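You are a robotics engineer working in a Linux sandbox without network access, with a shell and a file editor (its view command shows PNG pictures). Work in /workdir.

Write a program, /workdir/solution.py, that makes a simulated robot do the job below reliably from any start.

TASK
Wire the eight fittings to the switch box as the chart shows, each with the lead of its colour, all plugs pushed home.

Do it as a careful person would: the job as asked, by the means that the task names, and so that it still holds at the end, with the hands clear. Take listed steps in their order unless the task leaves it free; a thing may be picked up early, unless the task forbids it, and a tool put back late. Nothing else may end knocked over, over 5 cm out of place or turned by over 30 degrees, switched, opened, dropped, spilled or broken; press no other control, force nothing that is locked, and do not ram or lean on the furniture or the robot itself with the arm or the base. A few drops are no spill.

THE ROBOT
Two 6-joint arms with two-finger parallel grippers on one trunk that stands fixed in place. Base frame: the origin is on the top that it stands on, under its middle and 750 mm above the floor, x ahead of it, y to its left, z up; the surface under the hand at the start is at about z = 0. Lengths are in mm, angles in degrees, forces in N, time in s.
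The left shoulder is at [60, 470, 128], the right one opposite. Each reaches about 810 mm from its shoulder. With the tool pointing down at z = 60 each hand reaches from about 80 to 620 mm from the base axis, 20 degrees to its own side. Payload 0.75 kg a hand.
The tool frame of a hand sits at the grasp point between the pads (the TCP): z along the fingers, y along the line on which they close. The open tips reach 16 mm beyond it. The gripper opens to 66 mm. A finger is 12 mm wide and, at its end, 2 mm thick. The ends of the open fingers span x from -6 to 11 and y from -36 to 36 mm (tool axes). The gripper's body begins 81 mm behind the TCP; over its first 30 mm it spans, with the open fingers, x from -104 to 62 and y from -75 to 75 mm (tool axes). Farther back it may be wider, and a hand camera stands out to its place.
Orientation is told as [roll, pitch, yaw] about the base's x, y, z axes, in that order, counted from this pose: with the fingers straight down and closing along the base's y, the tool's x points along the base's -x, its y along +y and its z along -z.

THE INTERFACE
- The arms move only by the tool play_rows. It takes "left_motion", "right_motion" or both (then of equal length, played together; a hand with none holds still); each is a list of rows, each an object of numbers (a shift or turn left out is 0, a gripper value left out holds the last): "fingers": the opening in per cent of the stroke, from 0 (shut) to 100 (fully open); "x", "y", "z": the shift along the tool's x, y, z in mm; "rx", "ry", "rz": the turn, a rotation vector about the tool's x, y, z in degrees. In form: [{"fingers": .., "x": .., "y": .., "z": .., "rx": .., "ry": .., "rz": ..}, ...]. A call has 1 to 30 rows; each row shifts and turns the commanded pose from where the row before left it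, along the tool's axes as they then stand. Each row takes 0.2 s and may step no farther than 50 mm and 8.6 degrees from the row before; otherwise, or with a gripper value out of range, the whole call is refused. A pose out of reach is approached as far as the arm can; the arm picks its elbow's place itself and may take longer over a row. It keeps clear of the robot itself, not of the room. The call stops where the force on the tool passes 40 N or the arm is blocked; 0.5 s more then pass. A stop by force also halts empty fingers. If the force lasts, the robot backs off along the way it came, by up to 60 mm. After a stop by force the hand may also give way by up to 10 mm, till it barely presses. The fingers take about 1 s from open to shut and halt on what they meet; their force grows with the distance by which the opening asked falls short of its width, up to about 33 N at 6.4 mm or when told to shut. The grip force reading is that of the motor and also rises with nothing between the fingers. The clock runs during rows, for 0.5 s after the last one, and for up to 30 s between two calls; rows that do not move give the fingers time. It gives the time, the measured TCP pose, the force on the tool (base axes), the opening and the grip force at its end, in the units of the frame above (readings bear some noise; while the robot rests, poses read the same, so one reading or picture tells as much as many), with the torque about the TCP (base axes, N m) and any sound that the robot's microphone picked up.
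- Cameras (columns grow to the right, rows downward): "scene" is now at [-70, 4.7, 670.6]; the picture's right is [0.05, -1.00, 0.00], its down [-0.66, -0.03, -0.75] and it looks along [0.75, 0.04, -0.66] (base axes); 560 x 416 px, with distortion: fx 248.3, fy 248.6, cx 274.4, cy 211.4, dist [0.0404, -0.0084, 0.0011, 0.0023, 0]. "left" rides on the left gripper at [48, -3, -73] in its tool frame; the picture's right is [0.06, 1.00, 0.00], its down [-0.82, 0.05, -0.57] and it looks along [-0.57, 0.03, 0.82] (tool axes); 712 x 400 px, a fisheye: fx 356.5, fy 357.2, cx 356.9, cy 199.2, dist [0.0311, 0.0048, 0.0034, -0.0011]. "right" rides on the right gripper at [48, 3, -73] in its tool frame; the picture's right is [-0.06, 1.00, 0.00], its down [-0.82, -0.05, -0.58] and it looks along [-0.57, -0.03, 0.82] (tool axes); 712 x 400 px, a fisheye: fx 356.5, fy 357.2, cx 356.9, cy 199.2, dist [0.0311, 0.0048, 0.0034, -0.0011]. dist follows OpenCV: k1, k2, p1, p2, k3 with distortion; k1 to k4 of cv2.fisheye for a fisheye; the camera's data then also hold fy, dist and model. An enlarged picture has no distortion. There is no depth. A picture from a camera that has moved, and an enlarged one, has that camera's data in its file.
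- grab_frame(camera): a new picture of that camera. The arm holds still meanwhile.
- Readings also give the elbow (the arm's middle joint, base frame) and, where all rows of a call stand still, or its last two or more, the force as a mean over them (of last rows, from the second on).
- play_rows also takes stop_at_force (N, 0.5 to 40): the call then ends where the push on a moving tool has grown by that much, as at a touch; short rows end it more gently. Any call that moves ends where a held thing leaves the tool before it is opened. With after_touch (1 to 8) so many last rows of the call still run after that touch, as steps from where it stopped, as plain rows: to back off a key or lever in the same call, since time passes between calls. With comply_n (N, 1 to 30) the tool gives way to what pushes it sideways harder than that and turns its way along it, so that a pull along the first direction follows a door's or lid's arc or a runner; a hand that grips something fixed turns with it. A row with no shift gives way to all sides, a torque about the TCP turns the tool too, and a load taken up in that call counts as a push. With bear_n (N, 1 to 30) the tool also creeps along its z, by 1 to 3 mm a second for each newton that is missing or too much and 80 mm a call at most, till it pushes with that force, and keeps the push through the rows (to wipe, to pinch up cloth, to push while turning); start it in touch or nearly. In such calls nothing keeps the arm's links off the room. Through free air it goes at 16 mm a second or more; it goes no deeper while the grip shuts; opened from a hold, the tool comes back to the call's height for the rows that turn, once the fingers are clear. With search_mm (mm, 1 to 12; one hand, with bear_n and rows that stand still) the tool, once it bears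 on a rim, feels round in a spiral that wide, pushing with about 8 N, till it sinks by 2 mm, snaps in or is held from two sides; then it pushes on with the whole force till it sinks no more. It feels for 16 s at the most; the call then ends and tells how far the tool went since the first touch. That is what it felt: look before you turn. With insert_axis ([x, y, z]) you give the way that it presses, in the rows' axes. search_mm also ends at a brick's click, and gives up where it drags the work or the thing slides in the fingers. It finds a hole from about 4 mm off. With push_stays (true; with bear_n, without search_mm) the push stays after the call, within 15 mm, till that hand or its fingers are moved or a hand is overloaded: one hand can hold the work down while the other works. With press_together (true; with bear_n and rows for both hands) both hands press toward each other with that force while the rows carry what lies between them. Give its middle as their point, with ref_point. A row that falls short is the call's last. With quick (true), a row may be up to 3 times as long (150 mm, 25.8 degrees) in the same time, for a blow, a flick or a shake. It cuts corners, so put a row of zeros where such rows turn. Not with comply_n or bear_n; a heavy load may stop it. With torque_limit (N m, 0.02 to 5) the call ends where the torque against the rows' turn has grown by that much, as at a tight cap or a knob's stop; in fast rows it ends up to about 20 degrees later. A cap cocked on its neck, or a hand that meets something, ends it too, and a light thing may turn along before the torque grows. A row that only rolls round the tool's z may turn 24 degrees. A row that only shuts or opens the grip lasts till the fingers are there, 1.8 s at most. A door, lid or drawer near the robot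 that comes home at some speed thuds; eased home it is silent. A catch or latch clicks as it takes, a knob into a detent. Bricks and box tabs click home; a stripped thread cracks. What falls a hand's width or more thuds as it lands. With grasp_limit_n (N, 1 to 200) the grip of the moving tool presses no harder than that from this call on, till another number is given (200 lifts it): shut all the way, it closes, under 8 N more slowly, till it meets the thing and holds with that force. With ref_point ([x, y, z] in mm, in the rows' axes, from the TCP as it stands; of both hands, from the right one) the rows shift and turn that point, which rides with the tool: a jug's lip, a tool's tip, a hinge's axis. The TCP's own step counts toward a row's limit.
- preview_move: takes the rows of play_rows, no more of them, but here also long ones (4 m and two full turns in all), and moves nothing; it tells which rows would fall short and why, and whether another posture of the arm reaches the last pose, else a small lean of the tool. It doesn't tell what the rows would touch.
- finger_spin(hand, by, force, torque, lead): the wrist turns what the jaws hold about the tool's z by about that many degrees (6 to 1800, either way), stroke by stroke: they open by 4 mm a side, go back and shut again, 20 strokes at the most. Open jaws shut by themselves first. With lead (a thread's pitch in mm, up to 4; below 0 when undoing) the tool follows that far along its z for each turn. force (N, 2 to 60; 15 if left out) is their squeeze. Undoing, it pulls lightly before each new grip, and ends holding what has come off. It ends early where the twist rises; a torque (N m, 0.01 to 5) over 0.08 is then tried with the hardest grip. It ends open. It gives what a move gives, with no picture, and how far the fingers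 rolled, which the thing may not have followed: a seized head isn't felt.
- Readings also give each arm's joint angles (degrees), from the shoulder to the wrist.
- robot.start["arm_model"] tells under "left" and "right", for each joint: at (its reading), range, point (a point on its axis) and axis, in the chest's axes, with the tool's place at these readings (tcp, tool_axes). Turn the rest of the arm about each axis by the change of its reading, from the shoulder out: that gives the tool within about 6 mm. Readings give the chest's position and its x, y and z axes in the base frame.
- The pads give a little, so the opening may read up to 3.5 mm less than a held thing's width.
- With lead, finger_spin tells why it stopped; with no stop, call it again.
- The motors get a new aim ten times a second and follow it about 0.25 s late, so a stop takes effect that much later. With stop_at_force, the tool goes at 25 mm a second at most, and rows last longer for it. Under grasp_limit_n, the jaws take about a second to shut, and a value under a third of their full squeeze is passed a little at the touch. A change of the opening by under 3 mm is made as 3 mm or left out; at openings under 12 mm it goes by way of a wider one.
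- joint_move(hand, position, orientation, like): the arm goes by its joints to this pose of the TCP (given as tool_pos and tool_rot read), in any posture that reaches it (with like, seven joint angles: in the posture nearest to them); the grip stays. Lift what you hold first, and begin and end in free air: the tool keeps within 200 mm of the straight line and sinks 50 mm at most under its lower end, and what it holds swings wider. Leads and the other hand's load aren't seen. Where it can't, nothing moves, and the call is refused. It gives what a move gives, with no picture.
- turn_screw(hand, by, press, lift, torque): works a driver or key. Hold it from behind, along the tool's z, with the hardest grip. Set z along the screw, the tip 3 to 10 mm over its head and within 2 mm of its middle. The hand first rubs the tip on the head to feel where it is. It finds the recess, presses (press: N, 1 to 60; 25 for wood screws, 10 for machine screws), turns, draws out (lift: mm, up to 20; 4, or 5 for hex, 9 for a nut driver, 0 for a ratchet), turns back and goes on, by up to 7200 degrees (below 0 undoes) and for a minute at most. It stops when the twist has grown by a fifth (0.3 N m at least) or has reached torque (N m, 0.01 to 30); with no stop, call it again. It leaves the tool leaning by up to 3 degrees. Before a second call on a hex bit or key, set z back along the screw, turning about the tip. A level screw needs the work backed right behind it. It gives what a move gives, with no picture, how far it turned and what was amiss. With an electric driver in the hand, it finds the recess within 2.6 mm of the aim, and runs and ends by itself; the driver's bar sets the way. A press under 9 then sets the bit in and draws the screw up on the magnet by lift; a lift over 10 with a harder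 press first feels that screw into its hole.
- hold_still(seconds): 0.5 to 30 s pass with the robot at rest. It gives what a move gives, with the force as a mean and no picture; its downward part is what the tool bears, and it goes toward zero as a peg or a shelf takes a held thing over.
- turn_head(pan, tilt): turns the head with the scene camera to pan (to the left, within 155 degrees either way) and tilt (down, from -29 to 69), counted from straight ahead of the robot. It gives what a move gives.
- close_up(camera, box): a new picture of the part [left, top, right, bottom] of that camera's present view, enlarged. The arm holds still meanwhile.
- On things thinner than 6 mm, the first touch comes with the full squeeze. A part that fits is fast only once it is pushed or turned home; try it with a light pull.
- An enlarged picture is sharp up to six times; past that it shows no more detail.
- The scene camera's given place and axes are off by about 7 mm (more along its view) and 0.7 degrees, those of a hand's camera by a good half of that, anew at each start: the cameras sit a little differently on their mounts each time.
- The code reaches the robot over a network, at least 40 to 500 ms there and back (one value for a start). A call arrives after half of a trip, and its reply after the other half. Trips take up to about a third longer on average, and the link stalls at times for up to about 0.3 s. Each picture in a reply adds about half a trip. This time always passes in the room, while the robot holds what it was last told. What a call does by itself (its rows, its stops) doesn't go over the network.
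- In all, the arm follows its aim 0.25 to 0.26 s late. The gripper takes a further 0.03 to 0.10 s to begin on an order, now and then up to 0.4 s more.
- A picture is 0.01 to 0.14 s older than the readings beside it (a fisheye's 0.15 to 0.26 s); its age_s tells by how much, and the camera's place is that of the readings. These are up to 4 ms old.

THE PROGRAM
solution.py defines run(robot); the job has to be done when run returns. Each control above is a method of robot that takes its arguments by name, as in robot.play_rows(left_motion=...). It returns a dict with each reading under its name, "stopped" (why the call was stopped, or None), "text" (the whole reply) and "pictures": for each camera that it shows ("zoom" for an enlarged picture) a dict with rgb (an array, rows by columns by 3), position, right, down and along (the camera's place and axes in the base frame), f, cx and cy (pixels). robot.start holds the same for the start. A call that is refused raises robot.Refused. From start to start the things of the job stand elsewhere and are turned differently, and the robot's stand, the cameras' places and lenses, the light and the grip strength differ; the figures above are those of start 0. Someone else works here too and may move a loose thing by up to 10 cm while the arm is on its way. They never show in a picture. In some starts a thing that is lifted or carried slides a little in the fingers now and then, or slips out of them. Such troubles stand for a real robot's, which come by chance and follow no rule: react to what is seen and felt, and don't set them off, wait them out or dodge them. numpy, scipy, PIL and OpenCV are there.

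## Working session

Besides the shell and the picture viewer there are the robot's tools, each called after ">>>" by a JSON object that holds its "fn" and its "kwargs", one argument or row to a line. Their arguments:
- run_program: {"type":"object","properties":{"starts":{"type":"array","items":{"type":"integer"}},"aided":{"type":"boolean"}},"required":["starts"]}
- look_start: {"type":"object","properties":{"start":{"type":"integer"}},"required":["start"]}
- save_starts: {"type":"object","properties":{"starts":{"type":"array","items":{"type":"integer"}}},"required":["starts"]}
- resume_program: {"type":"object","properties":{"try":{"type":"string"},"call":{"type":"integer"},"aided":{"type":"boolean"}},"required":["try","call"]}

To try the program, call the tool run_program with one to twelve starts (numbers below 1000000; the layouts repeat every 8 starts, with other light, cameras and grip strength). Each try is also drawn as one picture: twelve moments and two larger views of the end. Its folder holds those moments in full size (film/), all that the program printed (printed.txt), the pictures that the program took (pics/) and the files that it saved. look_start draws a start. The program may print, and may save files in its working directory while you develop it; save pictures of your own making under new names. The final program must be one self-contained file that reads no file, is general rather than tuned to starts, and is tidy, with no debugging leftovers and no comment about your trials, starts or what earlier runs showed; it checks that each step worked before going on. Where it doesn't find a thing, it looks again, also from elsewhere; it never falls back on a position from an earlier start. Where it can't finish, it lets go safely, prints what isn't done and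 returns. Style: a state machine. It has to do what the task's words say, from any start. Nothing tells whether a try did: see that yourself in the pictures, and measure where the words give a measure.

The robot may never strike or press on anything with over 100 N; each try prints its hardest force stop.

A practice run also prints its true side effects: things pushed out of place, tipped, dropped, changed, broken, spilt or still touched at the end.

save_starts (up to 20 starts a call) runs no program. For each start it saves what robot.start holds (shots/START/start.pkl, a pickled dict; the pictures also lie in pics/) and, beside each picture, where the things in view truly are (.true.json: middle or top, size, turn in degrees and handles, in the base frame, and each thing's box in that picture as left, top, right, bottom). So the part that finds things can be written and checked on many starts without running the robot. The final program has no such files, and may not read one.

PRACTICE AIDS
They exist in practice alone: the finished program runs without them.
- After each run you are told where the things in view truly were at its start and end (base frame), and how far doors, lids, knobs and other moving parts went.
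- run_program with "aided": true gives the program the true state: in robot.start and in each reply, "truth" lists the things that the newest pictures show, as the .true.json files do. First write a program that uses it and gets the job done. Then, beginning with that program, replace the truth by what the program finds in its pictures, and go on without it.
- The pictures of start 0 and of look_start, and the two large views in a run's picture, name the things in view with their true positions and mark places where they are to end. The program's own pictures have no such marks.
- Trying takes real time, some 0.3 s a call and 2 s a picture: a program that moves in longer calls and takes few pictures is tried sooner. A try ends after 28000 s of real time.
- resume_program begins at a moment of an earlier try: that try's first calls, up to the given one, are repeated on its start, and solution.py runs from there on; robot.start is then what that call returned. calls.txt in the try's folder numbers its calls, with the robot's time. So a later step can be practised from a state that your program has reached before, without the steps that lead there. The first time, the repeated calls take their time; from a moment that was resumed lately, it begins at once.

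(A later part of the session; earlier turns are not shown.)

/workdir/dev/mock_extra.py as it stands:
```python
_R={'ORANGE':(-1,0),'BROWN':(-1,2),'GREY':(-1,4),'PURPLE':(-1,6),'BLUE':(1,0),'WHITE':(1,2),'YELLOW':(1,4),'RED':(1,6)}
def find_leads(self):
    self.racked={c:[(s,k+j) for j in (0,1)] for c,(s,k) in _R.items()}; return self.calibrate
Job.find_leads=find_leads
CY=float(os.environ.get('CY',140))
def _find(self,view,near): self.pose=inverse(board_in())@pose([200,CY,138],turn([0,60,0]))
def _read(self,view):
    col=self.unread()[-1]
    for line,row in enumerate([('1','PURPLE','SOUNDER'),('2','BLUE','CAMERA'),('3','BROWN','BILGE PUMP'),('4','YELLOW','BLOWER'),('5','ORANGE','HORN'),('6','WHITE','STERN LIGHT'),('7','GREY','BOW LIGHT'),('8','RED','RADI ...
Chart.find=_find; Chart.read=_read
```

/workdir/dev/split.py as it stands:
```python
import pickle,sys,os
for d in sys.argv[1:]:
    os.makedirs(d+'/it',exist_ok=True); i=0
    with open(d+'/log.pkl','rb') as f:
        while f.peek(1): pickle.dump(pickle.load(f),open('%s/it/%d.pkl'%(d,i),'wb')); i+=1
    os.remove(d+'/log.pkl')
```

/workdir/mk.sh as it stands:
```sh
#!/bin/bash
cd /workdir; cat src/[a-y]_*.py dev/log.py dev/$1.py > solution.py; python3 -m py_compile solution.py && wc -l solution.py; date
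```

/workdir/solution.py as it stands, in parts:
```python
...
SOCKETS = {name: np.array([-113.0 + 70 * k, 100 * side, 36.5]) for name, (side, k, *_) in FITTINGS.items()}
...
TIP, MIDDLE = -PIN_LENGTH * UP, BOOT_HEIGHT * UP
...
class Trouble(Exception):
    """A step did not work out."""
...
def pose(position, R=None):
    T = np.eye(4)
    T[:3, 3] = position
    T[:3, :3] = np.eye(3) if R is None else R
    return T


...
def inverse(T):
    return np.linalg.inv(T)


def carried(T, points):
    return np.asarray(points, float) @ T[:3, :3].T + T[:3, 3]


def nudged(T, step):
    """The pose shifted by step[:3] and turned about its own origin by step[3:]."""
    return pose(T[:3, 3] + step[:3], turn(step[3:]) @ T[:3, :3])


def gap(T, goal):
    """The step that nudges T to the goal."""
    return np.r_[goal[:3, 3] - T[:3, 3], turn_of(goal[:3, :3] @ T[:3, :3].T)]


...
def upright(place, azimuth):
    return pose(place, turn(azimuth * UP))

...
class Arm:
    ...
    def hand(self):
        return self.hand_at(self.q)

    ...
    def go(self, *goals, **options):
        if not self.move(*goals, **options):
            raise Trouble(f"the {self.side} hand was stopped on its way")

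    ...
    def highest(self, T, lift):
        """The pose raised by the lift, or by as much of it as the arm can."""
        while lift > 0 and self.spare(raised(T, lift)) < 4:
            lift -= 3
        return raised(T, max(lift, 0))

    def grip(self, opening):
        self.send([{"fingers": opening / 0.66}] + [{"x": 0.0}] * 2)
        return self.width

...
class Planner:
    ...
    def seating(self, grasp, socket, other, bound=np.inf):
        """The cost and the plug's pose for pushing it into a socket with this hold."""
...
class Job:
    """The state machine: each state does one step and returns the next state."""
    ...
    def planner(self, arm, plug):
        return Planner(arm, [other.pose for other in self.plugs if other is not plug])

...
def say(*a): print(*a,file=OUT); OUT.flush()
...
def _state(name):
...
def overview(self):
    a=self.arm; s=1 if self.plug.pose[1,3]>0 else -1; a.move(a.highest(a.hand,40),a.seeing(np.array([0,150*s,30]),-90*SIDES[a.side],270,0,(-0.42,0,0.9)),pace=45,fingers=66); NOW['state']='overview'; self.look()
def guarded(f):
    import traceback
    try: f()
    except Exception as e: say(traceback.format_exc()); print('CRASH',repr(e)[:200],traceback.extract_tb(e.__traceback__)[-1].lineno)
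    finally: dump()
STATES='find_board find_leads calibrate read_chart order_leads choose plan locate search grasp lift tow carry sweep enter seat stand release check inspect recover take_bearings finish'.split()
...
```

```bash
cd /workdir; cat > dev/x8.py <<'EOF'

_rel=Job.release
def release(self):
    r=_rel(self)
    if self.plug.partner.home and self.plug.home: overview(self)
    return r
Job.release=release
TEST={}
def test(self):
    if not TEST:
        s=self.robot.start; rng=np.random.default_rng(int(s['pictures']['scene']['rgb'].sum()))
        TEST.update(rng=rng,drop=list(rng.choice(16,2,replace=False)),lost=[int(rng.integers(16))]*int(rng.random()<.34)); say('    TEST',TEST['drop'],TEST['lost'])
    return self.plugs.index(self.plug)
_car=Job.carry
def carry(self):
    p,a,k=self.plug,self.arm,test(self)
    if k in TEST['drop']:
        TEST['drop'].remove(k)
        end=self.planner(a,p).seating(inverse(self.held),p.goal,p.partner.goal)[1]
        if end is not None:
            h=105 if p.partner.place in SOCKETS else 80; over=a.highest(end@inverse(self.held),h-end[2,3]); up=a.highest(a.hand,h-p.pose[2,3]); f=TEST['rng'].uniform(-.2,1.1)
            a.go(*([a.hand] if f<0 else [up,nudged(up,gap(up,over)*min(f,1))]),pace=20); a.grip(22); a.grip(0); say('    DROP %.1f'%f,carried(a.hand@self.held,MIDDLE).round())
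            raise Trouble('dropped')
    return _car(self)
Job.carry=carry
_loc=Job.locate
def locate(self):
    k=test(self)
    if k in TEST['lost']:
        TEST['lost'].remove(k); say('    LOST')
        for a in self.arms.values(): a.base=upright([25,-30,0],3)@a.base
    return _loc(self)
Job.locate=locate
for _n in STATES: _state(_n)
def run(robot): guarded(Job(robot).work)
EOF
./mk.sh x8; CY=19 python3 dev/mock.py 4;  grep -E "TEST|DROP|LOST|TROUBLE|bearings" tmp/log.txt; cp solution.py dev/sol_028.py
```

```text
1801 solution.py
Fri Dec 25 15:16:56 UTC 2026
start 4
carry: dropped
carry: dropped
  time 709.8 low {}
    TEST [np.int64(1), np.int64(6)] [1]
    LOST
    DROP 0.2 [ -8. 194. 117.]
  TROUBLE dropped
take_bearings t 120.2
    DROP 0.1 [ 70. 217.  92.]
  TROUBLE dropped
take_bearings t 318.4
```

>>> {"fn": "run_program", "kwargs": {
  "starts": [207,300,301,302,303,304,305,306,307,308,309,312]
}}

```text
start 207: the program ran to its end; ended at 5426 s after 2187 calls; force stops 0; side effects: none; picture: runs/028_start207/film.png
truly, at the start (base frame, mm): grey lead middle [508.0, -281.0, 21.0]; grey plug middle [523.0, -191.0, 31.0], turned -89.0 degrees; grey plug middle [488.0, -192.0, 31.0], turned -89.0 degrees; orange lead middle [368.0, -283.0, 21.0]; orange plug middle [383.0, -194.0, 31.0], turned -89.0 degrees; orange plug middle [348.0, -195.0, 31.0], turned -89.0 degrees; purple lead middle [578.0, -280.0, 21.0]; purple plug middle [593.0, -190.0, 31.0], turned -89.0 degrees; purple plug middle [558.0, -191.0, 31.0], turned -89.0 degrees; brown lead middle [438.0, -282.0, 21.0]; brown plug middle [453.0, -193.0, 31.0], turned -89.0 degrees; brown plug middle [418.0, -193.0, 31.0], turned -89.0 degrees; white lead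 middle [425.0, 380.0, 21.0]; white plug middle [445.0, 290.0, 31.0], turned 91.0 degrees; white plug middle [410.0, 290.0, 31.0], turned 91.0 degrees; red lead middle [566.0, 382.0, 21.0]
truly, at the end (base frame, mm): grey lead middle [467.0, -97.0, 44.0]; grey plug middle [561.0, 14.0, 44.0], turned -96.0 degrees; grey plug middle [359.0, -62.0, 44.0], turned -95.0 degrees; orange lead middle [478.0, -89.0, 43.0]; orange plug middle [427.0, -61.0, 43.0], turned -117.0 degrees; orange plug middle [499.0, 14.0, 43.0], turned -111.0 degrees; purple lead middle [424.0, -92.0, 48.0]; purple plug middle [382.0, 12.0, 43.0], turned -87.0 degrees; purple plug middle [501.0, -61.0, 43.0], turned -82.0 degrees; brown lead middle [473.0, -100.0, 40.0]; brown plug middle [567.0, -59.0, 43.0], turned -119.0 degrees; brown plug middle [443.0, 13.0, 44.0], turned -81.0 degrees; white lead middle [347.0, 268.0, 19.0]; white plug middle [467.0, 308.0, 23.0], turned 168.0 degrees; white plug middle [355.0, 150.0, 43.0], turned 113.0 degrees; red lead middle [493.0, 194.0, 44.0]
carry: the left hand was stopped on its way
grasp: the fingers do not get to the white plug for 6
grasp: the fingers do not get to the white plug for 6
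grasp: the white plug for 6 cannot be taken as it lies
grasp: the white plug for 6 cannot be taken as it lies
carry: the left hand was stopped on its way
grasp: the white plug for 6 cannot be taken as it lies
carry: the left hand was stopped on its way
carry: the left hand was stopped on its way
search: the white plug for 6 is not to be found
carry: the left hand was stopped on its way
carry: the left hand was stopped on its way
search: the white plug for 6 is not to be found
carry: dropped
grasp: the yellow plug for BLOWER cannot be taken as it lies
stand: the blue plug for CAMERA is not seen in the hand
grasp: the blue plug for 2 cannot be taken as it lies
grasp: the blue plug for 2 cannot be taken as it lies
carry: dropped
not done: the white plug for 6 is not home

start 300: the program ran to its end; ended at 1091 s after 728 calls; force stops 0; side effects: none; picture: runs/028_start300/film.png
truly, at the start (base frame, mm): grey lead middle [495.0, -306.0, 21.0]; grey plug middle [512.0, -217.0, 31.0], turned -90.0 degrees; grey plug middle [478.0, -217.0, 31.0], turned -90.0 degrees; orange lead middle [355.0, -306.0, 21.0]; orange plug middle [372.0, -217.0, 31.0], turned -90.0 degrees; orange plug middle [338.0, -217.0, 31.0], turned -90.0 degrees; purple lead middle [565.0, -306.0, 21.0]; purple plug middle [582.0, -217.0, 31.0], turned -90.0 degrees; purple plug middle [548.0, -217.0, 31.0], turned -90.0 degrees; brown lead middle [425.0, -306.0, 21.0]; brown plug middle [442.0, -217.0, 31.0], turned -90.0 degrees; brown plug middle [408.0, -217.0, 31.0], turned -90.0 degrees; white lead middle [425.0, 356.0, 21.0]; white plug middle [443.0, 267.0, 31.0], turned 90.0 degrees; white plug middle [407.0, 267.0, 31.0], turned 90.0 degrees; red lead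 middle [565.0, 356.0, 21.0]
truly, at the end (base frame, mm): grey lead middle [455.0, -117.0, 44.0]; grey plug middle [549.0, -7.0, 43.0], turned -96.0 degrees; grey plug middle [347.0, -81.0, 44.0], turned -94.0 degrees; orange lead middle [465.0, -109.0, 43.0]; orange plug middle [414.0, -81.0, 43.0], turned -118.0 degrees; orange plug middle [488.0, -7.0, 43.0], turned -113.0 degrees; purple lead middle [416.0, -112.0, 50.0]; purple plug middle [370.0, -8.0, 43.0], turned -88.0 degrees; purple plug middle [489.0, -81.0, 43.0], turned -72.0 degrees; brown lead middle [459.0, -120.0, 40.0]; brown plug middle [554.0, -80.0, 44.0], turned -121.0 degrees; brown plug middle [431.0, -7.0, 43.0], turned -81.0 degrees; white lead middle [411.0, 171.0, 40.0]; white plug middle [487.0, 57.0, 43.0], turned 115.0 degrees; white plug middle [345.0, 131.0, 43.0], turned 109.0 degrees; red lead middle [486.0, 173.0, 45.0]
carry: dropped
carry: dropped

start 301: the program ran to its end; ended at 1157 s after 722 calls; force stops 0; side effects: none; picture: runs/028_start301/film.png
truly, at the start (base frame, mm): grey lead middle [495.0, -306.0, 21.0]; grey plug middle [512.0, -217.0, 31.0], turned -90.0 degrees; grey plug middle [478.0, -217.0, 31.0], turned -90.0 degrees; orange lead middle [355.0, -306.0, 21.0]; orange plug middle [372.0, -217.0, 31.0], turned -90.0 degrees; orange plug middle [338.0, -217.0, 31.0], turned -90.0 degrees; purple lead middle [565.0, -306.0, 21.0]; purple plug middle [582.0, -217.0, 31.0], turned -90.0 degrees; purple plug middle [548.0, -217.0, 31.0], turned -90.0 degrees; brown lead middle [425.0, -306.0, 21.0]; brown plug middle [442.0, -217.0, 31.0], turned -90.0 degrees; brown plug middle [408.0, -217.0, 31.0], turned -90.0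 degrees; white lead middle [425.0, 356.0, 21.0]; white plug middle [443.0, 267.0, 31.0], turned 90.0 degrees; white plug middle [407.0, 267.0, 31.0], turned 90.0 degrees; red lead middle [565.0, 356.0, 21.0]
truly, at the end (base frame, mm): grey lead middle [456.0, -116.0, 44.0]; grey plug middle [549.0, -7.0, 44.0], turned -96.0 degrees; grey plug middle [347.0, -81.0, 44.0], turned -93.0 degrees; orange lead middle [464.0, -109.0, 43.0]; orange plug middle [414.0, -80.0, 44.0], turned -119.0 degrees; orange plug middle [487.0, -7.0, 43.0], turned -113.0 degrees; purple lead middle [417.0, -112.0, 50.0]; purple plug middle [370.0, -7.0, 44.0], turned -88.0 degrees; purple plug middle [489.0, -81.0, 43.0], turned -70.0 degrees; brown lead middle [460.0, -121.0, 40.0]; brown plug middle [554.0, -81.0, 43.0], turned -119.0 degrees; brown plug middle [431.0, -7.0, 44.0], turned -80.0 degrees; white lead middle [412.0, 171.0, 41.0]; white plug middle [487.0, 57.0, 44.0], turned 113.0 degrees; white plug middle [345.0, 131.0, 43.0], turned 110.0 degrees; red lead middle [484.0, 173.0, 47.0]
carry: dropped
carry: dropped

start 302: the program ran to its end; ended at 1667 s after 1022 calls; force stops 0; side effects: none; picture: runs/028_start302/film.png
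truly, at the start (base frame, mm): grey lead middle [507.0, -321.0, 21.0]; grey plug middle [523.0, -231.0, 31.0], turned -89.0 degrees; grey plug middle [488.0, -232.0, 31.0], turned -89.0 degrees; orange lead middle [367.0, -323.0, 21.0]; orange plug middle [383.0, -233.0, 31.0], turned -89.0 degrees; orange plug middle [348.0, -234.0, 31.0], turned -89.0 degrees; purple lead middle [577.0, -319.0, 21.0]; purple plug middle [593.0, -230.0, 31.0], turned -89.0 degrees; purple plug middle [558.0, -230.0, 31.0], turned -89.0 degrees; brown lead middle [437.0, -321.0, 21.0]; brown plug middle [453.0, -232.0, 31.0], turned -89.0 degrees; brown plug middle [418.0, -233.0, 31.0], turned -89.0 degrees; white lead middle [425.0, 340.0, 21.0]; white plug middle [444.0, 251.0, 31.0], turned 91.0 degrees; white plug middle [409.0, 250.0, 31.0], turned 91.0 degrees; red lead middle [566.0, 343.0, 21.0]
truly, at the end (base frame, mm): grey lead middle [456.0, -99.0, 43.0]; grey plug middle [556.0, -21.0, 43.0], turned -98.0 degrees; grey plug middle [355.0, -99.0, 43.0], turned -93.0 degrees; orange lead middle [473.0, -125.0, 41.0]; orange plug middle [422.0, -97.0, 43.0], turned -116.0 degrees; orange plug middle [494.0, -22.0, 44.0], turned -111.0 degrees; purple lead middle [424.0, -128.0, 46.0]; purple plug middle [377.0, -24.0, 44.0], turned -90.0 degrees; purple plug middle [497.0, -96.0, 43.0], turned -70.0 degrees; brown lead middle [514.0, -93.0, 49.0]; brown plug middle [562.0, -94.0, 43.0], turned -119.0 degrees; brown plug middle [438.0, -23.0, 43.0], turned -76.0 degrees; white lead middle [415.0, 155.0, 40.0]; white plug middle [493.0, 42.0, 43.0], turned 115.0 degrees; white plug middle [349.0, 114.0, 43.0], turned 111.0 degrees; red lead middle [487.0, 159.0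, 47.0]
take_bearings: the board is not where it was
carry: dropped
carry: dropped

start 303: the program ran to its end; ended at 4399 s after 2166 calls; force stops 1, the hardest at 42 N; side effects: none; picture: runs/028_start303/film.png
truly, at the start (base frame, mm): grey lead middle [508.0, -281.0, 21.0]; grey plug middle [523.0, -191.0, 31.0], turned -89.0 degrees; grey plug middle [488.0, -192.0, 31.0], turned -89.0 degrees; orange lead middle [368.0, -283.0, 21.0]; orange plug middle [383.0, -194.0, 31.0], turned -89.0 degrees; orange plug middle [348.0, -195.0, 31.0], turned -89.0 degrees; purple lead middle [578.0, -280.0, 21.0]; purple plug middle [593.0, -190.0, 31.0], turned -89.0 degrees; purple plug middle [558.0, -191.0, 31.0], turned -89.0 degrees; brown lead middle [438.0, -282.0, 21.0]; brown plug middle [453.0, -193.0, 31.0], turned -89.0 degrees; brown plug middle [418.0, -193.0, 31.0], turned -89.0 degrees; white lead middle [425.0, 380.0, 21.0]; white plug middle [445.0, 290.0, 31.0], turned 91.0 degrees; white plug middle [410.0, 290.0, 31.0], turned 91.0 degrees; red lead middle [566.0, 382.0, 21.0]
truly, at the end (base frame, mm): grey lead middle [464.0, -93.0, 44.0]; grey plug middle [557.0, 18.0, 43.0], turned -97.0 degrees; grey plug middle [355.0, -59.0, 44.0], turned -93.0 degrees; orange lead middle [474.0, -85.0, 43.0]; orange plug middle [423.0, -57.0, 44.0], turned -117.0 degrees; orange plug middle [495.0, 18.0, 44.0], turned -112.0 degrees; purple lead middle [426.0, -89.0, 50.0]; purple plug middle [378.0, 15.0, 43.0], turned -87.0 degrees; purple plug middle [498.0, -57.0, 43.0], turned -70.0 degrees; brown lead middle [470.0, -97.0, 40.0]; brown plug middle [563.0, -55.0, 44.0], turned -120.0 degrees; brown plug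 middle [438.0, 16.0, 43.0], turned -80.0 degrees; white lead middle [396.0, 235.0, 48.0]; white plug middle [525.0, 243.0, 32.0], turned -177.0 degrees; white plug middle [349.0, 153.0, 43.0], turned 116.0 degrees; red lead middle [491.0, 196.0, 52.0]
carry: dropped
grasp: the white plug for 6 cannot be taken as it lies
carry: the left hand was stopped on its way
search: the white plug for 6 is not to be found
carry: the left hand was stopped on its way
search: the white plug for 6 is not to be found
carry: the left hand was stopped on its way
carry: the left hand was stopped on its way
grasp: the fingers do not get to the white plug for 6
stand: the white plug for 6 is not seen in the hand
stand: the white plug for 6 is not seen in the hand
take_bearings: the board is not where it was
carry: dropped
carry: the grey plug for 7 cannot be set down as it is held
not done: the white plug for 6 is not home

start 304: the program ran to its end; ended at 2393 s after 1190 calls; force stops 0; side effects: none; picture: runs/028_start304/film.png
truly, at the start (base frame, mm): grey lead middle [551.0, -233.0, 21.0]; grey plug middle [567.0, -143.0, 31.0], turned -89.0 degrees; grey plug middle [532.0, -144.0, 31.0], turned -89.0 degrees; orange lead middle [412.0, -235.0, 21.0]; orange plug middle [427.0, -146.0, 31.0], turned -89.0 degrees; orange plug middle [392.0, -146.0, 31.0], turned -89.0 degrees; purple lead middle [621.0, -232.0, 21.0]; purple plug middle [637.0, -142.0, 31.0], turned -89.0 degrees; purple plug middle [602.0, -143.0, 31.0], turned -89.0 degrees; brown lead middle [481.0, -234.0, 21.0]; brown plug middle [497.0, -144.0, 31.0], turned -89.0 degrees; brown plug middle [462.0, -145.0, 31.0], turned -89.0 degrees; white lead middle [470.0, 428.0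, 21.0]; white plug middle [489.0, 339.0, 31.0], turned 91.0 degrees; white plug middle [454.0, 338.0, 31.0], turned 91.0 degrees; red lead middle [610.0, 430.0, 21.0]
truly, at the end (base frame, mm): grey lead middle [490.0, -21.0, 45.0]; grey plug middle [399.0, -10.0, 44.0], turned -92.0 degrees; grey plug middle [602.0, 66.0, 43.0], turned -86.0 degrees; orange lead middle [516.0, -38.0, 43.0]; orange plug middle [466.0, -9.0, 43.0], turned -117.0 degrees; orange plug middle [539.0, 66.0, 43.0], turned -111.0 degrees; purple lead middle [458.0, -42.0, 48.0]; purple plug middle [422.0, 63.0, 43.0], turned -87.0 degrees; purple plug middle [539.0, -9.0, 44.0], turned -94.0 degrees; brown lead middle [509.0, -47.0, 40.0]; brown plug middle [605.0, -6.0, 44.0], turned -131.0 degrees; brown plug middle [482.0, 65.0, 44.0], turned -82.0 degrees; white lead middle [456.0, 223.0, 41.0]; white plug middle [538.0, 130.0, 43.0], turned 110.0 degrees; white plug middle [393.0, 201.0, 43.0], turned 116.0 degrees; red lead middle [519.0, 245.0, 47.0]
carry: dropped
grasp: the white plug for STERN LIGHT cannot be taken as it lies
grasp: the white plug for STERN LIGHT cannot be taken as it lies
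carry: the left hand was stopped on its way
carry: dropped
grasp: the red plug for 8 cannot be taken as it lies
take_bearings: the board is not where it was

start 305: the program ran to its end; ended at 1375 s after 819 calls; force stops 0; side effects: none; picture: runs/028_start305/film.png
truly, at the start (base frame, mm): grey lead middle [495.0, -306.0, 21.0]; grey plug middle [512.0, -217.0, 31.0], turned -90.0 degrees; grey plug middle [478.0, -217.0, 31.0], turned -90.0 degrees; orange lead middle [355.0, -306.0, 21.0]; orange plug middle [372.0, -217.0, 31.0], turned -90.0 degrees; orange plug middle [338.0, -217.0, 31.0], turned -90.0 degrees; purple lead middle [565.0, -306.0, 21.0]; purple plug middle [582.0, -217.0, 31.0], turned -90.0 degrees; purple plug middle [548.0, -217.0, 31.0], turned -90.0 degrees; brown lead middle [425.0, -306.0, 21.0]; brown plug middle [442.0, -217.0, 31.0], turned -90.0 degrees; brown plug middle [408.0, -217.0, 31.0], turned -90.0 degrees; white lead middle [425.0, 356.0, 21.0]; white plug middle [443.0, 267.0, 31.0], turned 90.0 degrees; white plug middle [407.0, 267.0, 31.0], turned 90.0 degrees; red lead middle [565.0, 356.0, 21.0]
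truly, at the end (base frame, mm): grey lead middle [456.0, -117.0, 44.0]; grey plug middle [549.0, -8.0, 44.0], turned -96.0 degrees; grey plug middle [347.0, -81.0, 44.0], turned -93.0 degrees; orange lead middle [465.0, -109.0, 43.0]; orange plug middle [414.0, -80.0, 44.0], turned -118.0 degrees; orange plug middle [487.0, -7.0, 44.0], turned -113.0 degrees; purple lead middle [416.0, -112.0, 50.0]; purple plug middle [370.0, -7.0, 43.0], turned -88.0 degrees; purple plug middle [489.0, -81.0, 43.0], turned -71.0 degrees; brown lead middle [460.0, -120.0, 40.0]; brown plug middle [554.0, -81.0, 43.0], turned -120.0 degrees; brown plug middle [431.0, -7.0, 43.0], turned -81.0 degrees; white lead middle [412.0, 172.0, 40.0]; white plug middle [488.0, 57.0, 43.0], turned 112.0 degrees; white plug middle [345.0, 131.0, 43.0], turned 108.0 degrees; red lead middle [484.0, 173.0, 47.0]
take_bearings: the board is not where it was
carry: dropped
carry: dropped

start 306: the program ran to its end; ended at 1619 s after 945 calls; force stops 0; side effects: none; picture: runs/028_start306/film.png
truly, at the start (base frame, mm): grey lead middle [516.0, -280.0, 21.0]; grey plug middle [529.0, -190.0, 31.0], turned -87.0 degrees; grey plug middle [494.0, -192.0, 31.0], turned -87.0 degrees; orange lead middle [376.0, -286.0, 21.0]; orange plug middle [389.0, -196.0, 31.0], turned -87.0 degrees; orange plug middle [354.0, -198.0, 31.0], turned -87.0 degrees; purple lead middle [586.0, -277.0, 21.0]; purple plug middle [599.0, -187.0, 31.0], turned -87.0 degrees; purple plug middle [564.0, -188.0, 31.0], turned -87.0 degrees; brown lead middle [446.0, -283.0, 21.0]; brown plug middle [459.0, -193.0, 31.0], turned -87.0 degrees; brown plug middle [424.0, -195.0, 31.0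], turned -87.0 degrees; white lead middle [415.0, 378.0, 21.0]; white plug middle [437.0, 289.0, 31.0], turned 93.0 degrees; white plug middle [402.0, 288.0, 31.0], turned 93.0 degrees; red lead middle [555.0, 385.0, 21.0]
truly, at the end (base frame, mm): grey lead middle [466.0, -93.0, 45.0]; grey plug middle [556.0, 21.0, 44.0], turned -94.0 degrees; grey plug middle [357.0, -62.0, 44.0], turned -92.0 degrees; orange lead middle [477.0, -85.0, 43.0]; orange plug middle [424.0, -59.0, 43.0], turned -115.0 degrees; orange plug middle [494.0, 18.0, 43.0], turned -110.0 degrees; purple lead middle [427.0, -90.0, 49.0]; purple plug middle [377.0, 12.0, 43.0], turned -86.0 degrees; purple plug middle [500.0, -55.0, 44.0], turned -69.0 degrees; brown lead middle [520.0, -76.0, 46.0]; brown plug middle [564.0, -52.0, 43.0], turned -115.0 degrees; brown plug middle [438.0, 15.0, 43.0], turned -77.0 degrees; white lead middle [411.0, 193.0, 40.0]; white plug middle [491.0, 82.0, 44.0], turned 116.0 degrees; white plug middle [345.0, 150.0, 44.0], turned 112.0 degrees; red lead middle [485.0, 198.0, 45.0]
carry: dropped
carry: dropped
grasp: the fingers do not get to the brown plug for BILGE PUMP
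grasp: the fingers do not get to the brown plug for BILGE PUMP
grasp: the brown plug for BILGE PUMP cannot be taken as it lies
grasp: the brown plug for BILGE PUMP cannot be taken as it lies
carry: the right arm cannot reach that far

start 307: the program ran to its end; ended at 1463 s after 866 calls; force stops 0; side effects: none; picture: runs/028_start307/film.png
truly, at the start (base frame, mm): grey lead middle [503.0, -299.0, 21.0]; grey plug middle [519.0, -209.0, 31.0], turned -89.0 degrees; grey plug middle [484.0, -210.0, 31.0], turned -89.0 degrees; orange lead middle [363.0, -301.0, 21.0]; orange plug middle [379.0, -212.0, 31.0], turned -89.0 degrees; orange plug middle [344.0, -212.0, 31.0], turned -89.0 degrees; purple lead middle [573.0, -298.0, 21.0]; purple plug middle [589.0, -208.0, 31.0], turned -89.0 degrees; purple plug middle [554.0, -209.0, 31.0], turned -89.0 degrees; brown lead middle [433.0, -300.0, 21.0]; brown plug middle [449.0, -211.0, 31.0], turned -89.0 degrees; brown plug middle [414.0, -211.0, 31.0], turned -89.0 degrees; white lead middle [421.0, 362.0, 21.0]; white plug middle [440.0, 272.0, 31.0], turned 91.0 degrees; white plug middle [405.0, 272.0, 31.0], turned 91.0 degrees; red lead middle [561.0, 364.0, 21.0]
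truly, at the end (base frame, mm): grey lead middle [460.0, -110.0, 45.0]; grey plug middle [552.0, 1.0, 44.0], turned -96.0 degrees; grey plug middle [350.0, -77.0, 43.0], turned -92.0 degrees; orange lead middle [467.0, -105.0, 44.0]; orange plug middle [418.0, -75.0, 43.0], turned -117.0 degrees; orange plug middle [490.0, 0.0, 43.0], turned -113.0 degrees; purple lead middle [421.0, -107.0, 50.0]; purple plug middle [373.0, -3.0, 43.0], turned -88.0 degrees; purple plug middle [493.0, -74.0, 43.0], turned -70.0 degrees; brown lead middle [478.0, -88.0, 40.0]; brown plug middle [558.0, -73.0, 44.0], turned -115.0 degrees; brown plug middle [433.0, -2.0, 43.0], turned -88.0 degrees; white lead middle [411.0, 177.0, 40.0]; white plug middle [489.0, 64.0, 43.0], turned 113.0 degrees; white plug middle [345.0, 135.0, 43.0], turned 110.0 degrees; red lead middle [483.0, 180.0, 48.0]
carry: dropped
grasp: the blue plug for 2 cannot be taken as it lies
carry: dropped
grasp: the brown plug for 3 cannot be taken as it lies

start 308: the program ran to its end; ended at 826 s after 545 calls; force stops 0; side effects: none; picture: runs/028_start308/film.png
truly, at the start (base frame, mm): grey lead middle [495.0, -306.0, 21.0]; grey plug middle [512.0, -217.0, 31.0], turned -90.0 degrees; grey plug middle [478.0, -217.0, 31.0], turned -90.0 degrees; orange lead middle [355.0, -306.0, 21.0]; orange plug middle [372.0, -217.0, 31.0], turned -90.0 degrees; orange plug middle [338.0, -217.0, 31.0], turned -90.0 degrees; purple lead middle [565.0, -306.0, 21.0]; purple plug middle [582.0, -217.0, 31.0], turned -90.0 degrees; purple plug middle [548.0, -217.0, 31.0], turned -90.0 degrees; brown lead middle [425.0, -306.0, 21.0]; brown plug middle [442.0, -217.0, 31.0],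 turned -90.0 degrees; brown plug middle [408.0, -217.0, 31.0], turned -90.0 degrees; white lead middle [425.0, 356.0, 21.0]; white plug middle [443.0, 267.0, 31.0], turned 90.0 degrees; white plug middle [407.0, 267.0, 31.0], turned 90.0 degrees; red lead middle [565.0, 356.0, 21.0]
truly, at the end (base frame, mm): grey lead middle [455.0, -117.0, 46.0]; grey plug middle [549.0, -8.0, 43.0], turned -98.0 degrees; grey plug middle [347.0, -81.0, 44.0], turned -95.0 degrees; orange lead middle [355.0, -306.0, 21.0]; orange plug middle [373.0, -217.0, 31.0], turned -90.0 degrees; orange plug middle [338.0, -217.0, 31.0], turned -90.0 degrees; purple lead middle [565.0, -306.0, 21.0]; purple plug middle [583.0, -217.0, 31.0], turned -90.0 degrees; purple plug middle [547.0, -217.0, 31.0], turned -91.0 degrees; brown lead middle [459.0, -120.0, 42.0]; brown plug middle [554.0, -80.0, 44.0], turned -121.0 degrees; brown plug middle [431.0, -7.0, 43.0], turned -81.0 degrees; white lead middle [412.0, 171.0, 40.0]; white plug middle [488.0, 57.0, 44.0], turned 113.0 degrees; white plug middle [345.0, 131.0, 43.0], turned 109.0 degrees; red lead middle [484.0, 173.0, 47.0]
carry: dropped
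take_bearings: the board is not where it was
find_board: the board is not to be seen
find_board: the board is not to be seen
find_board: the board is not to be seen
find_board: the board is not to be seen
find_board: the board is not to be seen
not done: the orange plug for HORN is not home
not done: the orange plug for 5 is not home
not done: the purple plug for SOUNDER is not home
not done: the purple plug for 1 is not home

start 309: the program ran to its end; ended at 1215 s after 797 calls; force stops 0; side effects: none; picture: runs/028_start309/film.png
truly, at the start (base frame, mm): grey lead middle [495.0, -306.0, 21.0]; grey plug middle [512.0, -217.0, 31.0], turned -90.0 degrees; grey plug middle [478.0, -217.0, 31.0], turned -90.0 degrees; orange lead middle [355.0, -306.0, 21.0]; orange plug middle [372.0, -217.0, 31.0], turned -90.0 degrees; orange plug middle [338.0, -217.0, 31.0], turned -90.0 degrees; purple lead middle [565.0, -306.0, 21.0]; purple plug middle [582.0, -217.0, 31.0], turned -90.0 degrees; purple plug middle [548.0, -217.0, 31.0], turned -90.0 degrees; brown lead middle [425.0, -306.0, 21.0]; brown plug middle [442.0, -217.0, 31.0], turned -90.0 degrees; brown plug middle [408.0, -217.0, 31.0], turned -90.0 degrees; white lead middle [425.0, 356.0, 21.0]; white plug middle [443.0, 267.0, 31.0], turned 90.0 degrees; white plug middle [407.0, 267.0, 31.0], turned 90.0 degrees; red lead middle [565.0, 356.0, 21.0]
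truly, at the end (base frame, mm): grey lead middle [456.0, -117.0, 44.0]; grey plug middle [549.0, -8.0, 44.0], turned -96.0 degrees; grey plug middle [347.0, -81.0, 43.0], turned -93.0 degrees; orange lead middle [465.0, -109.0, 43.0]; orange plug middle [414.0, -81.0, 43.0], turned -117.0 degrees; orange plug middle [487.0, -7.0, 43.0], turned -113.0 degrees; purple lead middle [416.0, -112.0, 49.0]; purple plug middle [370.0, -8.0, 43.0], turned -89.0 degrees; purple plug middle [489.0, -81.0, 43.0], turned -71.0 degrees; brown lead middle [460.0, -121.0, 40.0]; brown plug middle [554.0, -81.0, 44.0], turned -119.0 degrees; brown plug middle [431.0, -7.0, 44.0], turned -81.0 degrees; white lead middle [412.0, 172.0, 41.0]; white plug middle [488.0, 57.0, 44.0], turned 112.0 degrees; white plug middle [345.0, 131.0, 43.0], turned 109.0 degrees; red lead middle [484.0, 173.0, 47.0]
carry: dropped
carry: dropped

start 312: the program ran to its end; ended at 2367 s after 1384 calls; force stops 0; side effects: none; picture: runs/028_start312/film.png
truly, at the start (base frame, mm): grey lead middle [551.0, -233.0, 21.0]; grey plug middle [567.0, -143.0, 31.0], turned -89.0 degrees; grey plug middle [532.0, -144.0, 31.0], turned -89.0 degrees; orange lead middle [412.0, -235.0, 21.0]; orange plug middle [427.0, -146.0, 31.0], turned -89.0 degrees; orange plug middle [392.0, -146.0, 31.0], turned -89.0 degrees; purple lead middle [621.0, -232.0, 21.0]; purple plug middle [637.0, -142.0, 31.0], turned -89.0 degrees; purple plug middle [602.0, -143.0, 31.0], turned -89.0 degrees; brown lead middle [481.0, -234.0, 21.0]; brown plug middle [497.0, -144.0, 31.0], turned -89.0 degrees; brown plug middle [462.0, -145.0, 31.0], turned -89.0 degrees; white lead middle [470.0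, 428.0, 21.0]; white plug middle [489.0, 339.0, 31.0], turned 91.0 degrees; white plug middle [454.0, 338.0, 31.0], turned 91.0 degrees; red lead middle [610.0, 430.0, 21.0]
truly, at the end (base frame, mm): grey lead middle [493.0, -26.0, 44.0]; grey plug middle [399.0, -10.0, 44.0], turned -92.0 degrees; grey plug middle [600.0, 67.0, 43.0], turned -98.0 degrees; orange lead middle [520.0, -36.0, 43.0]; orange plug middle [467.0, -9.0, 43.0], turned -114.0 degrees; orange plug middle [539.0, 66.0, 44.0], turned -110.0 degrees; purple lead middle [479.0, -44.0, 48.0]; purple plug middle [421.0, 63.0, 43.0], turned -88.0 degrees; purple plug middle [540.0, -8.0, 43.0], turned -81.0 degrees; brown lead middle [508.0, -47.0, 39.0]; brown plug middle [605.0, -6.0, 44.0], turned -132.0 degrees; brown plug middle [481.0, 65.0, 44.0], turned -85.0 degrees; white lead middle [460.0, 243.0, 40.0]; white plug middle [537.0, 130.0, 43.0], turned 116.0 degrees; white plug middle [394.0, 202.0, 43.0], turned 110.0 degrees; red lead middle [536.0, 246.0, 43.0]
carry: the left hand was stopped on its way
grasp: the yellow plug for 4 cannot be taken as it lies
carry: dropped
carry: dropped
take_bearings: the board is not where it was
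```

```bash
cd /workdir; python3 dev/split.py runs/028_* >/dev/null 2>&1; grep -n -v -E "marks|^plan|sightings|trim|sink|    way right|    land" runs/028_start207/log.txt | sed -n 20,190p | cut -c1-175
```

```text
38:    settle t 84.8 [-52.  231.8  47.3] [ -0.2  -0.3 -90.1] F [0.7, -0.3, 1.6] w 28.1 0.6
39:    grip t 86.5 [-52.5 231.6  46.7] [ -0.2  -0.4 -90.1] F [0.5, 0.6, 3.9] w 12.6 12.6
40:lift t 86.5
42:    [14] plug 0.86 [-51.8 235.2  41.5] [-0.1  0. ] held lean 0 boot 90 off [-0.3 -0.2 -0.5] [ 0.2 -0.2  0.2] hold [-0.2  0.3 14.6] 0
43:carry t 88.7
45:    [15] plug 0.88 [-114.2   97.2   80.4] [-0.1 -0.1] held lean 0 boot 110 off [ 0. -0.  0.] [-0.1 -0.  -0.1] hold [-0.2  0.3 14.6] 0
46:    end STERN LIGHT boot 110 lean 0 want 114 spare 154
47:enter t 93.2
49:    [16] plug 0.83 [-113.6  102.1   51. ] [ 0.4 -0.3] held lean 0 boot 111 off [ 0.  0. -0.] [ 0. -0. -0.] hold [-0.2  0.3 14.7] 0
53:    press t 111.6 [-111.9   96.1   63.9] [ -0.3  -1.  -69.4] F [2.1, -2.9, 7.9] w 12.6 1.0 cmd 9 tip [-112.8   98.7   32.2]
55:    [17] plug 0.82 [-112.9   99.6   41.9] [ 1.3 -1.3] held lean 2 boot 112 off [0.4 0.1 0.1] [ 0.4 -2.3  0.8] hold [-0.   0.3 14.5] 3
56:seat t 111.6
57:    !! 115.9 None ['heard: snap']
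58:    press t 115.9 [-111.8   97.3   58.5] [ -0.2  -1.1 -69.3] F [2.2, -1.9, 12.3] w 12.6 1.0 cmd 16 tip [-113.1  100.6   26.9]
60:    [18] plug 0.80 [-112.9  100.    36.5] [ 0.7 -1. ] held lean 1 boot 112 off [-0.1 -0.1  0. ] [-0.5  0.4  0.2] hold [-0.   0.3 14.5] 2
61:release t 117.3
62:    grip t 120.6 [-111.9   97.    58.6] [ -0.3  -1.2 -69.3] F [-0.5, 0.5, -0.5] w 26.5 26.5
63:check t 123.0
65:    [19] plug 0.92 [-112.9  100.    37.2] [ 0.6 -0.7] standing lean 1 boot 112 col 0.06 
67:    way left 0.3 [  0. -10. 180.] h 15
69:locate t 124.8 WHITE (1, 3) -> 6 left
71:    [20] plug 0.96 [-17.2 233.6  26.2] [12.1 -7.1] standing lean 14 boot 165 col 0.02 
73:    [21] plug 0.81 [-17.7 234.1  26.7] [13.1 -7.7] standing lean 15 boot 165 col 0.20 GREY
74:grasp t 133.5
75:    way left 0.3 [  0. -10. 180.] h 15
78:    settle t 141.6 [-10.9 230.9  48.8] [  4.3   5.  -16. ] F [-0.5, -0.7, -0.7] w 27.5 0.6
79:    grip t 143.3 [-11.  230.9  48.8] [  4.3   5.1 -16. ] F [-0.4, 0.4, 0.8] w 12.6 12.6
80:lift t 143.3
82:    [22] plug 0.87 [-16.2 235.2  44. ] [11.3 -9. ] held lean 15 boot 166 off [ 0.  -1.  -0.5] [-1.6  1.3  0.6] hold [-0.   0.2 15.9] 9
83:carry t 145.5
84:    !! 149.1 stopped in row 8 (left hand): the held thing left the tool; the commanded pose is now the measured one ['stopped in row 8 (left hand): the held thing left the 
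85:  TROUBLE the left hand was stopped on its way
86:recover t 149.1
87:    grip t 152.2 [ -3.4 189.7 127.3] [  2.5   2.9 -26.4] F [-1.2, 1.2, -0.6] w 28.1 28.1
88:take_bearings t 154.5
91:    way left 3.0 [  0. -20. 150.] h 18
93:locate t 158.1 WHITE None -> 6 left
96:    [25] plug 0.86 [-23.4 198.8  22.1] [  9.5 -21.3] loose lean 24 boot 143 col 0.10 
98:    way left 3.1 [  0. -20. 150.] h 15
100:grasp t 164.8
101:    way left 3.1 [  0. -20. 150.] h 15
104:    settle t 179.0 [-19.6 189.4  54.7] [ -1.2   3.8 -69.3] F [-4.0, 2.8, 17.2] w 28.7 11.7
105:  TROUBLE the fingers do not get to the white plug for 6
106:recover t 179.0
107:    grip t 181.7 [-19.6 189.4  54.7] [ -1.2   3.7 -69.5] F [-5.0, 2.2, 12.5] w 28.6 28.6
108:take_bearings t 184.1
111:    way left 3.1 [  0. -20. 150.] h 15
113:locate t 186.8 WHITE None -> 6 left
116:    [28] plug 0.76 [-23.7 198.8  21.8] [ 10.3 -22.4] loose lean 25 boot 143 col 0.16 GREY
118:    way left 3.2 [  0. -20. 150.] h 15
120:grasp t 193.3
121:    way left 3.2 [  0. -20. 150.] h 15
124:    settle t 206.5 [-19.1 190.1  54.8] [ -1.4   4.8 -69.8] F [-3.2, 3.2, 19.3] w 28.6 12.2
125:  TROUBLE the fingers do not get to the white plug for 6
126:recover t 206.5
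127:    grip t 209.3 [-19.  190.2  54.9] [ -1.4   4.8 -69.8] F [-3.4, 2.5, 14.1] w 28.6 28.6
128:take_bearings t 211.6
131:    way left 3.2 [  0. -20. 150.] h 15
133:locate t 214.6 WHITE None -> 6 left
136:    [31] plug 0.81 [-23.7 198.9  21.9] [ 10.2 -22.1] loose lean 25 boot 143 col 0.18 GREY
138:    way left 3.1 [  0. -20. 150.] h 15
140:grasp t 221.2
141:    way left 3.1 [  0. -20. 150.] h 15
142:  TROUBLE the white plug for 6 cannot be taken as it lies
143:recover t 221.2
144:    grip t 232.0 [-24.3 197.7 108.6] [ -0.   -0.1 -20. ] F [0.4, 0.5, -0.2] w 28.1 28.1
145:take_bearings t 234.4
148:    way left 0.0 [  0.   0. 180.] h 15
149:locate t 238.7 WHITE STERN LIGHT -> STERN LIGHT left
151:    [33] plug 0.93 [-112.7   99.9   37.4] [ 0.4 -0.6] standing lean 1 boot 112 col 0.07 
152:grasp t 241.4
153:    way left 0.0 [  0.   0. 180.] h 15
156:    settle t 248.5 [-112.3   96.8   58.9] [ -0.4   0.8 -67.9] F [0.1, -0.8, 0.9] w 28.1 1.3
157:    grip t 250.2 [-112.2   97.    58.5] [ -0.4   0.9 -67.9] F [0.7, 1.1, 3.6] w 12.6 12.6
158:lift t 250.2
159:    !! 253.2 None ['heard: pop']
160:    press t 253.2 [-109.1   93.5   73.8] [ -0.1   0.1 -67.9] F [1.0, -0.2, -1.5] w 12.6 1.0 cmd -8 tip [-109.3   96.2   43.1]
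162:    [34] plug 0.84 [-109.6   95.8   54.6] [-0.5 -0.5] held lean 1 boot 112 off [ 0.1  0.4 -1. ] [-0.6 -0.2 -0.1] hold [ 0.4  0.2 14.7] 1
163:tow t 256.1
165:    [35] plug 0.88 [  0.9 324.1 244.2] [-0.4 -0.3] held lean 1 boot 112 off [-0.   0.1 -0. ] [0.3 0.1 0.2] hold [ 0.4  0.2 14.7] 1
166:carry t 287.3
168:    [36] plug 0.87 [-113.2   96.8   80.2] [0.1 0.4] held lean 0 boot 110 off [-0.  0. -0.] [ 0.1 -0.  -0. ] hold [ 0.4  0.2 14.7] 0
169:    end STERN LIGHT boot 110 lean 0 want 114 spare 152
170:enter t 293.1
172:    [37] plug 0.82 [-115.6  102.3   50.6] [ 0.2 -0.8] held lean 1 boot 110 off [ 0.1 -0.1  0.2] [-0.3 -0.1  0.2] hold [ 0.3  0.3 14.6] 1
176:    press t 311.4 [-112.2   97.5   63.8] [ -0.6   0.  -69.6] F [1.1, -1.7, 7.9] w 12.6 1.0 cmd 9 tip [-113.   100.1   32.2]
178:    [38] plug 0.84 [-112.8  100.    42. ] [-0.1 -0.1] held lean 0 boot 110 off [-0.1 -0.  -0.1] [-0.1  0.   0.1] hold [ 0.4  0.3 14.7] 1
179:seat t 311.4
180:    !! 315.7 None ['heard: snap']
181:    press t 315.7 [-112.1   97.3   58.5] [ -0.7  -0.  -69.5] F [1.5, -0.8, 16.4] w 12.6 1.0 cmd 16 tip [-112.8   99.8   26.8]
183:    [39] plug 0.80 [-113.    99.8   36.2] [0.4 0.2] held lean 0 boot 111 off [-0.1  0.2 -0.1] [ 0.4  0.1 -0.3] hold [ 0.5  0.2 14.8] 0
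184:release t 317.1
185:    grip t 320.0 [-112.5   97.2   58.6] [ -0.9  -0.  -69.2] F [-0.9, 0.9, -0.2] w 25.5 25.5
186:check t 322.3
188:    [40] plug 0.93 [-112.9  100.    37.4] [0.2 0.6] standing lean 1 boot 111 col 0.04 
190:    way left 2.8 [   0.  -10. -150.] h 15
192:locate t 324.1 WHITE None -> 6 left
195:    [42] plug 0.06 [ 28.8 303.3  38.3] [-24.1  17.7] loose lean 149 boot 114 col 0.54 BROWN
196:search t 332.6 WHITE None -> 6 left
203:    [46] plug 0.83 [-66.8 391.3  14.1] [-43.   37.8] loose lean 89 boot -131 col 0.37 GREY
205:    way left none
207:grasp t 378.4
208:    way left none
209:  TROUBLE the white plug for 6 cannot be taken as it lies
210:recover t 378.4
211:    grip t 388.6 [-76.4 405.8 111.2] [  0.    0.1 -20.4] F [-1.9, 0.0, -0.9] w 27.5 27.5
212:take_bearings t 390.9
215:    way left 0.0 [  0.   0. 180.] h 15
216:locate t 394.5 WHITE STERN LIGHT -> STERN LIGHT left
218:    [48] plug 0.94 [-112.7  100.    37.5] [0.3 0.5] standing lean 1 boot 111 col 0.05 
219:grasp t 397.1
220:    way left 0.0 [  0.   0. 180.] h 15
223:    settle t 402.7 [-112.4   96.9   60.6] [ -0.4  -0.5 -69.1] F [-0.1, -0.1, 0.9] w 27.5 1.1
224:    grip t 404.3 [-112.4   96.9   60.1] [ -0.4  -0.6 -69.1] F [2.0, 0.2, 6.7] w 12.6 12.6
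225:lift t 404.3
226:    press t 407.3 [-112.    97.1   63.5] [ -0.5  -0.3 -69.2] F [0.8, -0.3, -9.5] w 12.6 1.0 cmd -8 tip [-112.5  100.2   31.5]
227:    !! 410.2 None ['heard: pop']
228:    press t 410.2 [-108.    91.6   82.4] [  0.   -2.  -69.1] F [1.4, 0.2, -2.0] w 12.6 1.0 cmd -14 tip [-107.9   93.9   50.3]
230:    [49] plug 0.79 [-108.1   92.7   59.5] [-1.2  1.5] held lean 2 boot 111 off [ 0.2  0.6 -0.8] [-0.6 -0.3  0.1] hold [-0.3  0.2 15.9] 1
231:tow t 413.1
233:    [50] plug 0.83 [  0.2 322.9 241. ] [-2.  4.] held lean 4 boot 112 off [-0.5 -0.  -0. ] [0.  2.6 0.9] hold [-0.5  0.3 15.9] 2
234:carry t 444.9
236:    [51] plug 0.87 [-114.3   98.5   79.5] [-0.4  1.4] held lean 1 boot 113 off [-0.4  0.1 -0.2] [0.3 1.3 3.7] hold [-0.5  0.3 16.1] 3
237:    end STERN LIGHT boot 110 lean 0 want 114 spare 141
238:enter t 451.1
240:    [52] plug 0.81 [-112.7  100.7   51.6] [-0.2  0.3] held lean 0 boot 111 off [-0.1 -0.  -0. ] [-0.1  0.2  0.1] hold [-0.5  0.3 16.1] 4
245:    [53] plug 0.81 [-111.3   98.7   50.6] [ 1.6 -1.8] held lean 2 boot 115 off [ 0.7  0.2 -0.6] [ 0.8 -2.5  4.4] hold [-0.5  0.4 16.7] 1
249:    press t 478.5 [-111.3   94.7   65.5] [ -0.5   3.8 -74.2] F [1.3, -0.7, 8.4] w 12.6 1.0 cmd 9 tip [-113.1   99.6   32.1]
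251:    [54] plug 0.82 [-112.7   99.4   41.8] [ 1.8 -3.2] held lean 4 boot 115 off [ 0.2 -0.1  0.1] [-0.5 -0.9  0.4] hold [-0.4  0.4 16.6] 0
252:lift t 478.5
254:    [55] plug 0.80 [-112.2   99.5   59.3] [ 1.6 -3.2] held lean 4 boot 115 off [ 0. -0.  0.] [-0.1  0.  -0.1] hold [-0.4  0.4 16.6] 0
255:carry t 482.1
256:    end STERN LIGHT boot 110 lean 0 want 114 spare 152
257:enter t 482.1
259:    [56] plug 0.82 [-114.3  100.6   51. ] [-0.1 -0.2] held lean 0 boot 110 off [-0.1 -0.  -0.1] [-0.   0.1  0.2] hold [-0.4  0.4 16.7] 0
263:    press t 496.8 [-113.    96.4   65.5] [  0.6   0.3 -78.9] F [-0.3, -1.2, 10.8] w 12.6 1.0 cmd 9 tip [-113.1   99.9   31.8]
265:    [57] plug 0.83 [-113.1   99.9   41.4] [-0.3 -0.2] held lean 0 boot 110 off [0.1 0.  0.1] [-0.  -0.1 -0. ] hold [-0.4  0.4 16.5] 0
266:seat t 496.8
267:    !! 501.2 None ['heard: snap']
268:    press t 501.2 [-113.1   96.3   60.4] [  0.8   0.1 -79.1] F [-0.3, -0.7, 16.0] w 12.6 1.0 cmd 16 tip [-113.1   99.8   26.9]
270:    [58] plug 0.87 [-113.1  100.    36.6] [-0.6 -0.2] held lean 1 boot 110 off [-0.  0. -0.] [ 0. -0.  0.] hold [-0.4  0.3 16.6] 0
271:release t 502.6
272:    grip t 505.3 [-111.9   95.5   60.7] [  1.2  -0.1 -79.2] F [1.0, -0.5, -0.3] w 25.7 25.7
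273:check t 507.7
275:    [59] plug 0.93 [-112.9  100.    37.3] [-0.6  0.2] standing lean 1 boot 110 col 0.04 
277:    way left 2.8 [   0.  -10. -150.] h 15
279:locate t 509.2 WHITE None -> 6 left
282:    [61] plug 0.08 [ 37.5 307.7  25.5] [-52.1 -11.3] loose lean 111 boot 9 col 0.90 BROWN
283:search t 517.6 WHITE None -> 6 left
290:    [65] plug 0.90 [-66.6 375.7  19.1] [-36.3  34.2] loose lean 60 boot -128 col 0.14 
292:    way left 36.5 [ 0. 40. 60.] h 22
294:grasp t 564.6
295:    way left 36.5 [ 0. 40. 60.] h 22
298:    settle t 581.8 [-82.  387.9  37.9] [ 18.2 -17.3 -60.2] F [-0.4, 1.1, 0.0] w 27.5 1.0
299:    grip t 583.5 [-81.9 387.   37.9] [ 18.  -17.8 -59.7] F [0.7, -1.1, 0.9] w 12.6 12.6
300:lift t 583.5
302:    [66] plug 0.80 [-66.3 377.3  34.5] [-36.3  33.2] held lean 59 boot -127 off [-0.4  0.3 -0.5] [-0.9  0.6  0.8] hold [ 0.1 -0.2 22.4] 39
303:carry t 585.7
305:    [67] plug 0.84 [-17.8 233.2 104.5] [7.4 7.7] held lean 11 boot 166 off [-0.   0.1  0.1] [0.1 0.1 0.1] hold [ 0.1 -0.2 22.2] 39
306:    end (1, 3) boot 166 lean 10 want 112 spare 187
307:stand t 591.8
309:    [68] plug 0.84 [-17.5 235.1  39.7] [7.2 7. ] held lean 10 boot 165 off [-0.  0.  0.] [0.  0.  0.1] hold [ 0.1 -0.2 22.2] 39
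314:    [69] plug 0.78 [-16.9 234.7  24.8] [4.8 6. ] held lean 8 boot 166 off [-0.7 -0.1  0.7] [ 7.  -3.2  0. ] hold [ 0.1 -0.2 22.4] 37
315:release t 610.6
316:    grip t 614.4 [-19.6 233.   52.1] [  -1.5   30.  -137.5] F [-0.5, -0.3, -0.2] w 25.7 25.7
318:    way left 0.4 [  0. -10. 180.] h 15
320:locate t 616.7 WHITE (1, 3) -> 6 left
322:    [70] plug 0.94 [-17.4 235.5  25.4] [-0.   0.2] standing lean 0 boot 164 col 0.07 
323:grasp t 620.1
324:    way left 0.3 [  0. -10. 180.] h 15
327:    settle t 629.5 [-16.8 234.9  47.5] [ -0.1 -10.2 -16.4] F [-0.9, -0.3, 0.8] w 27.5 1.2
```

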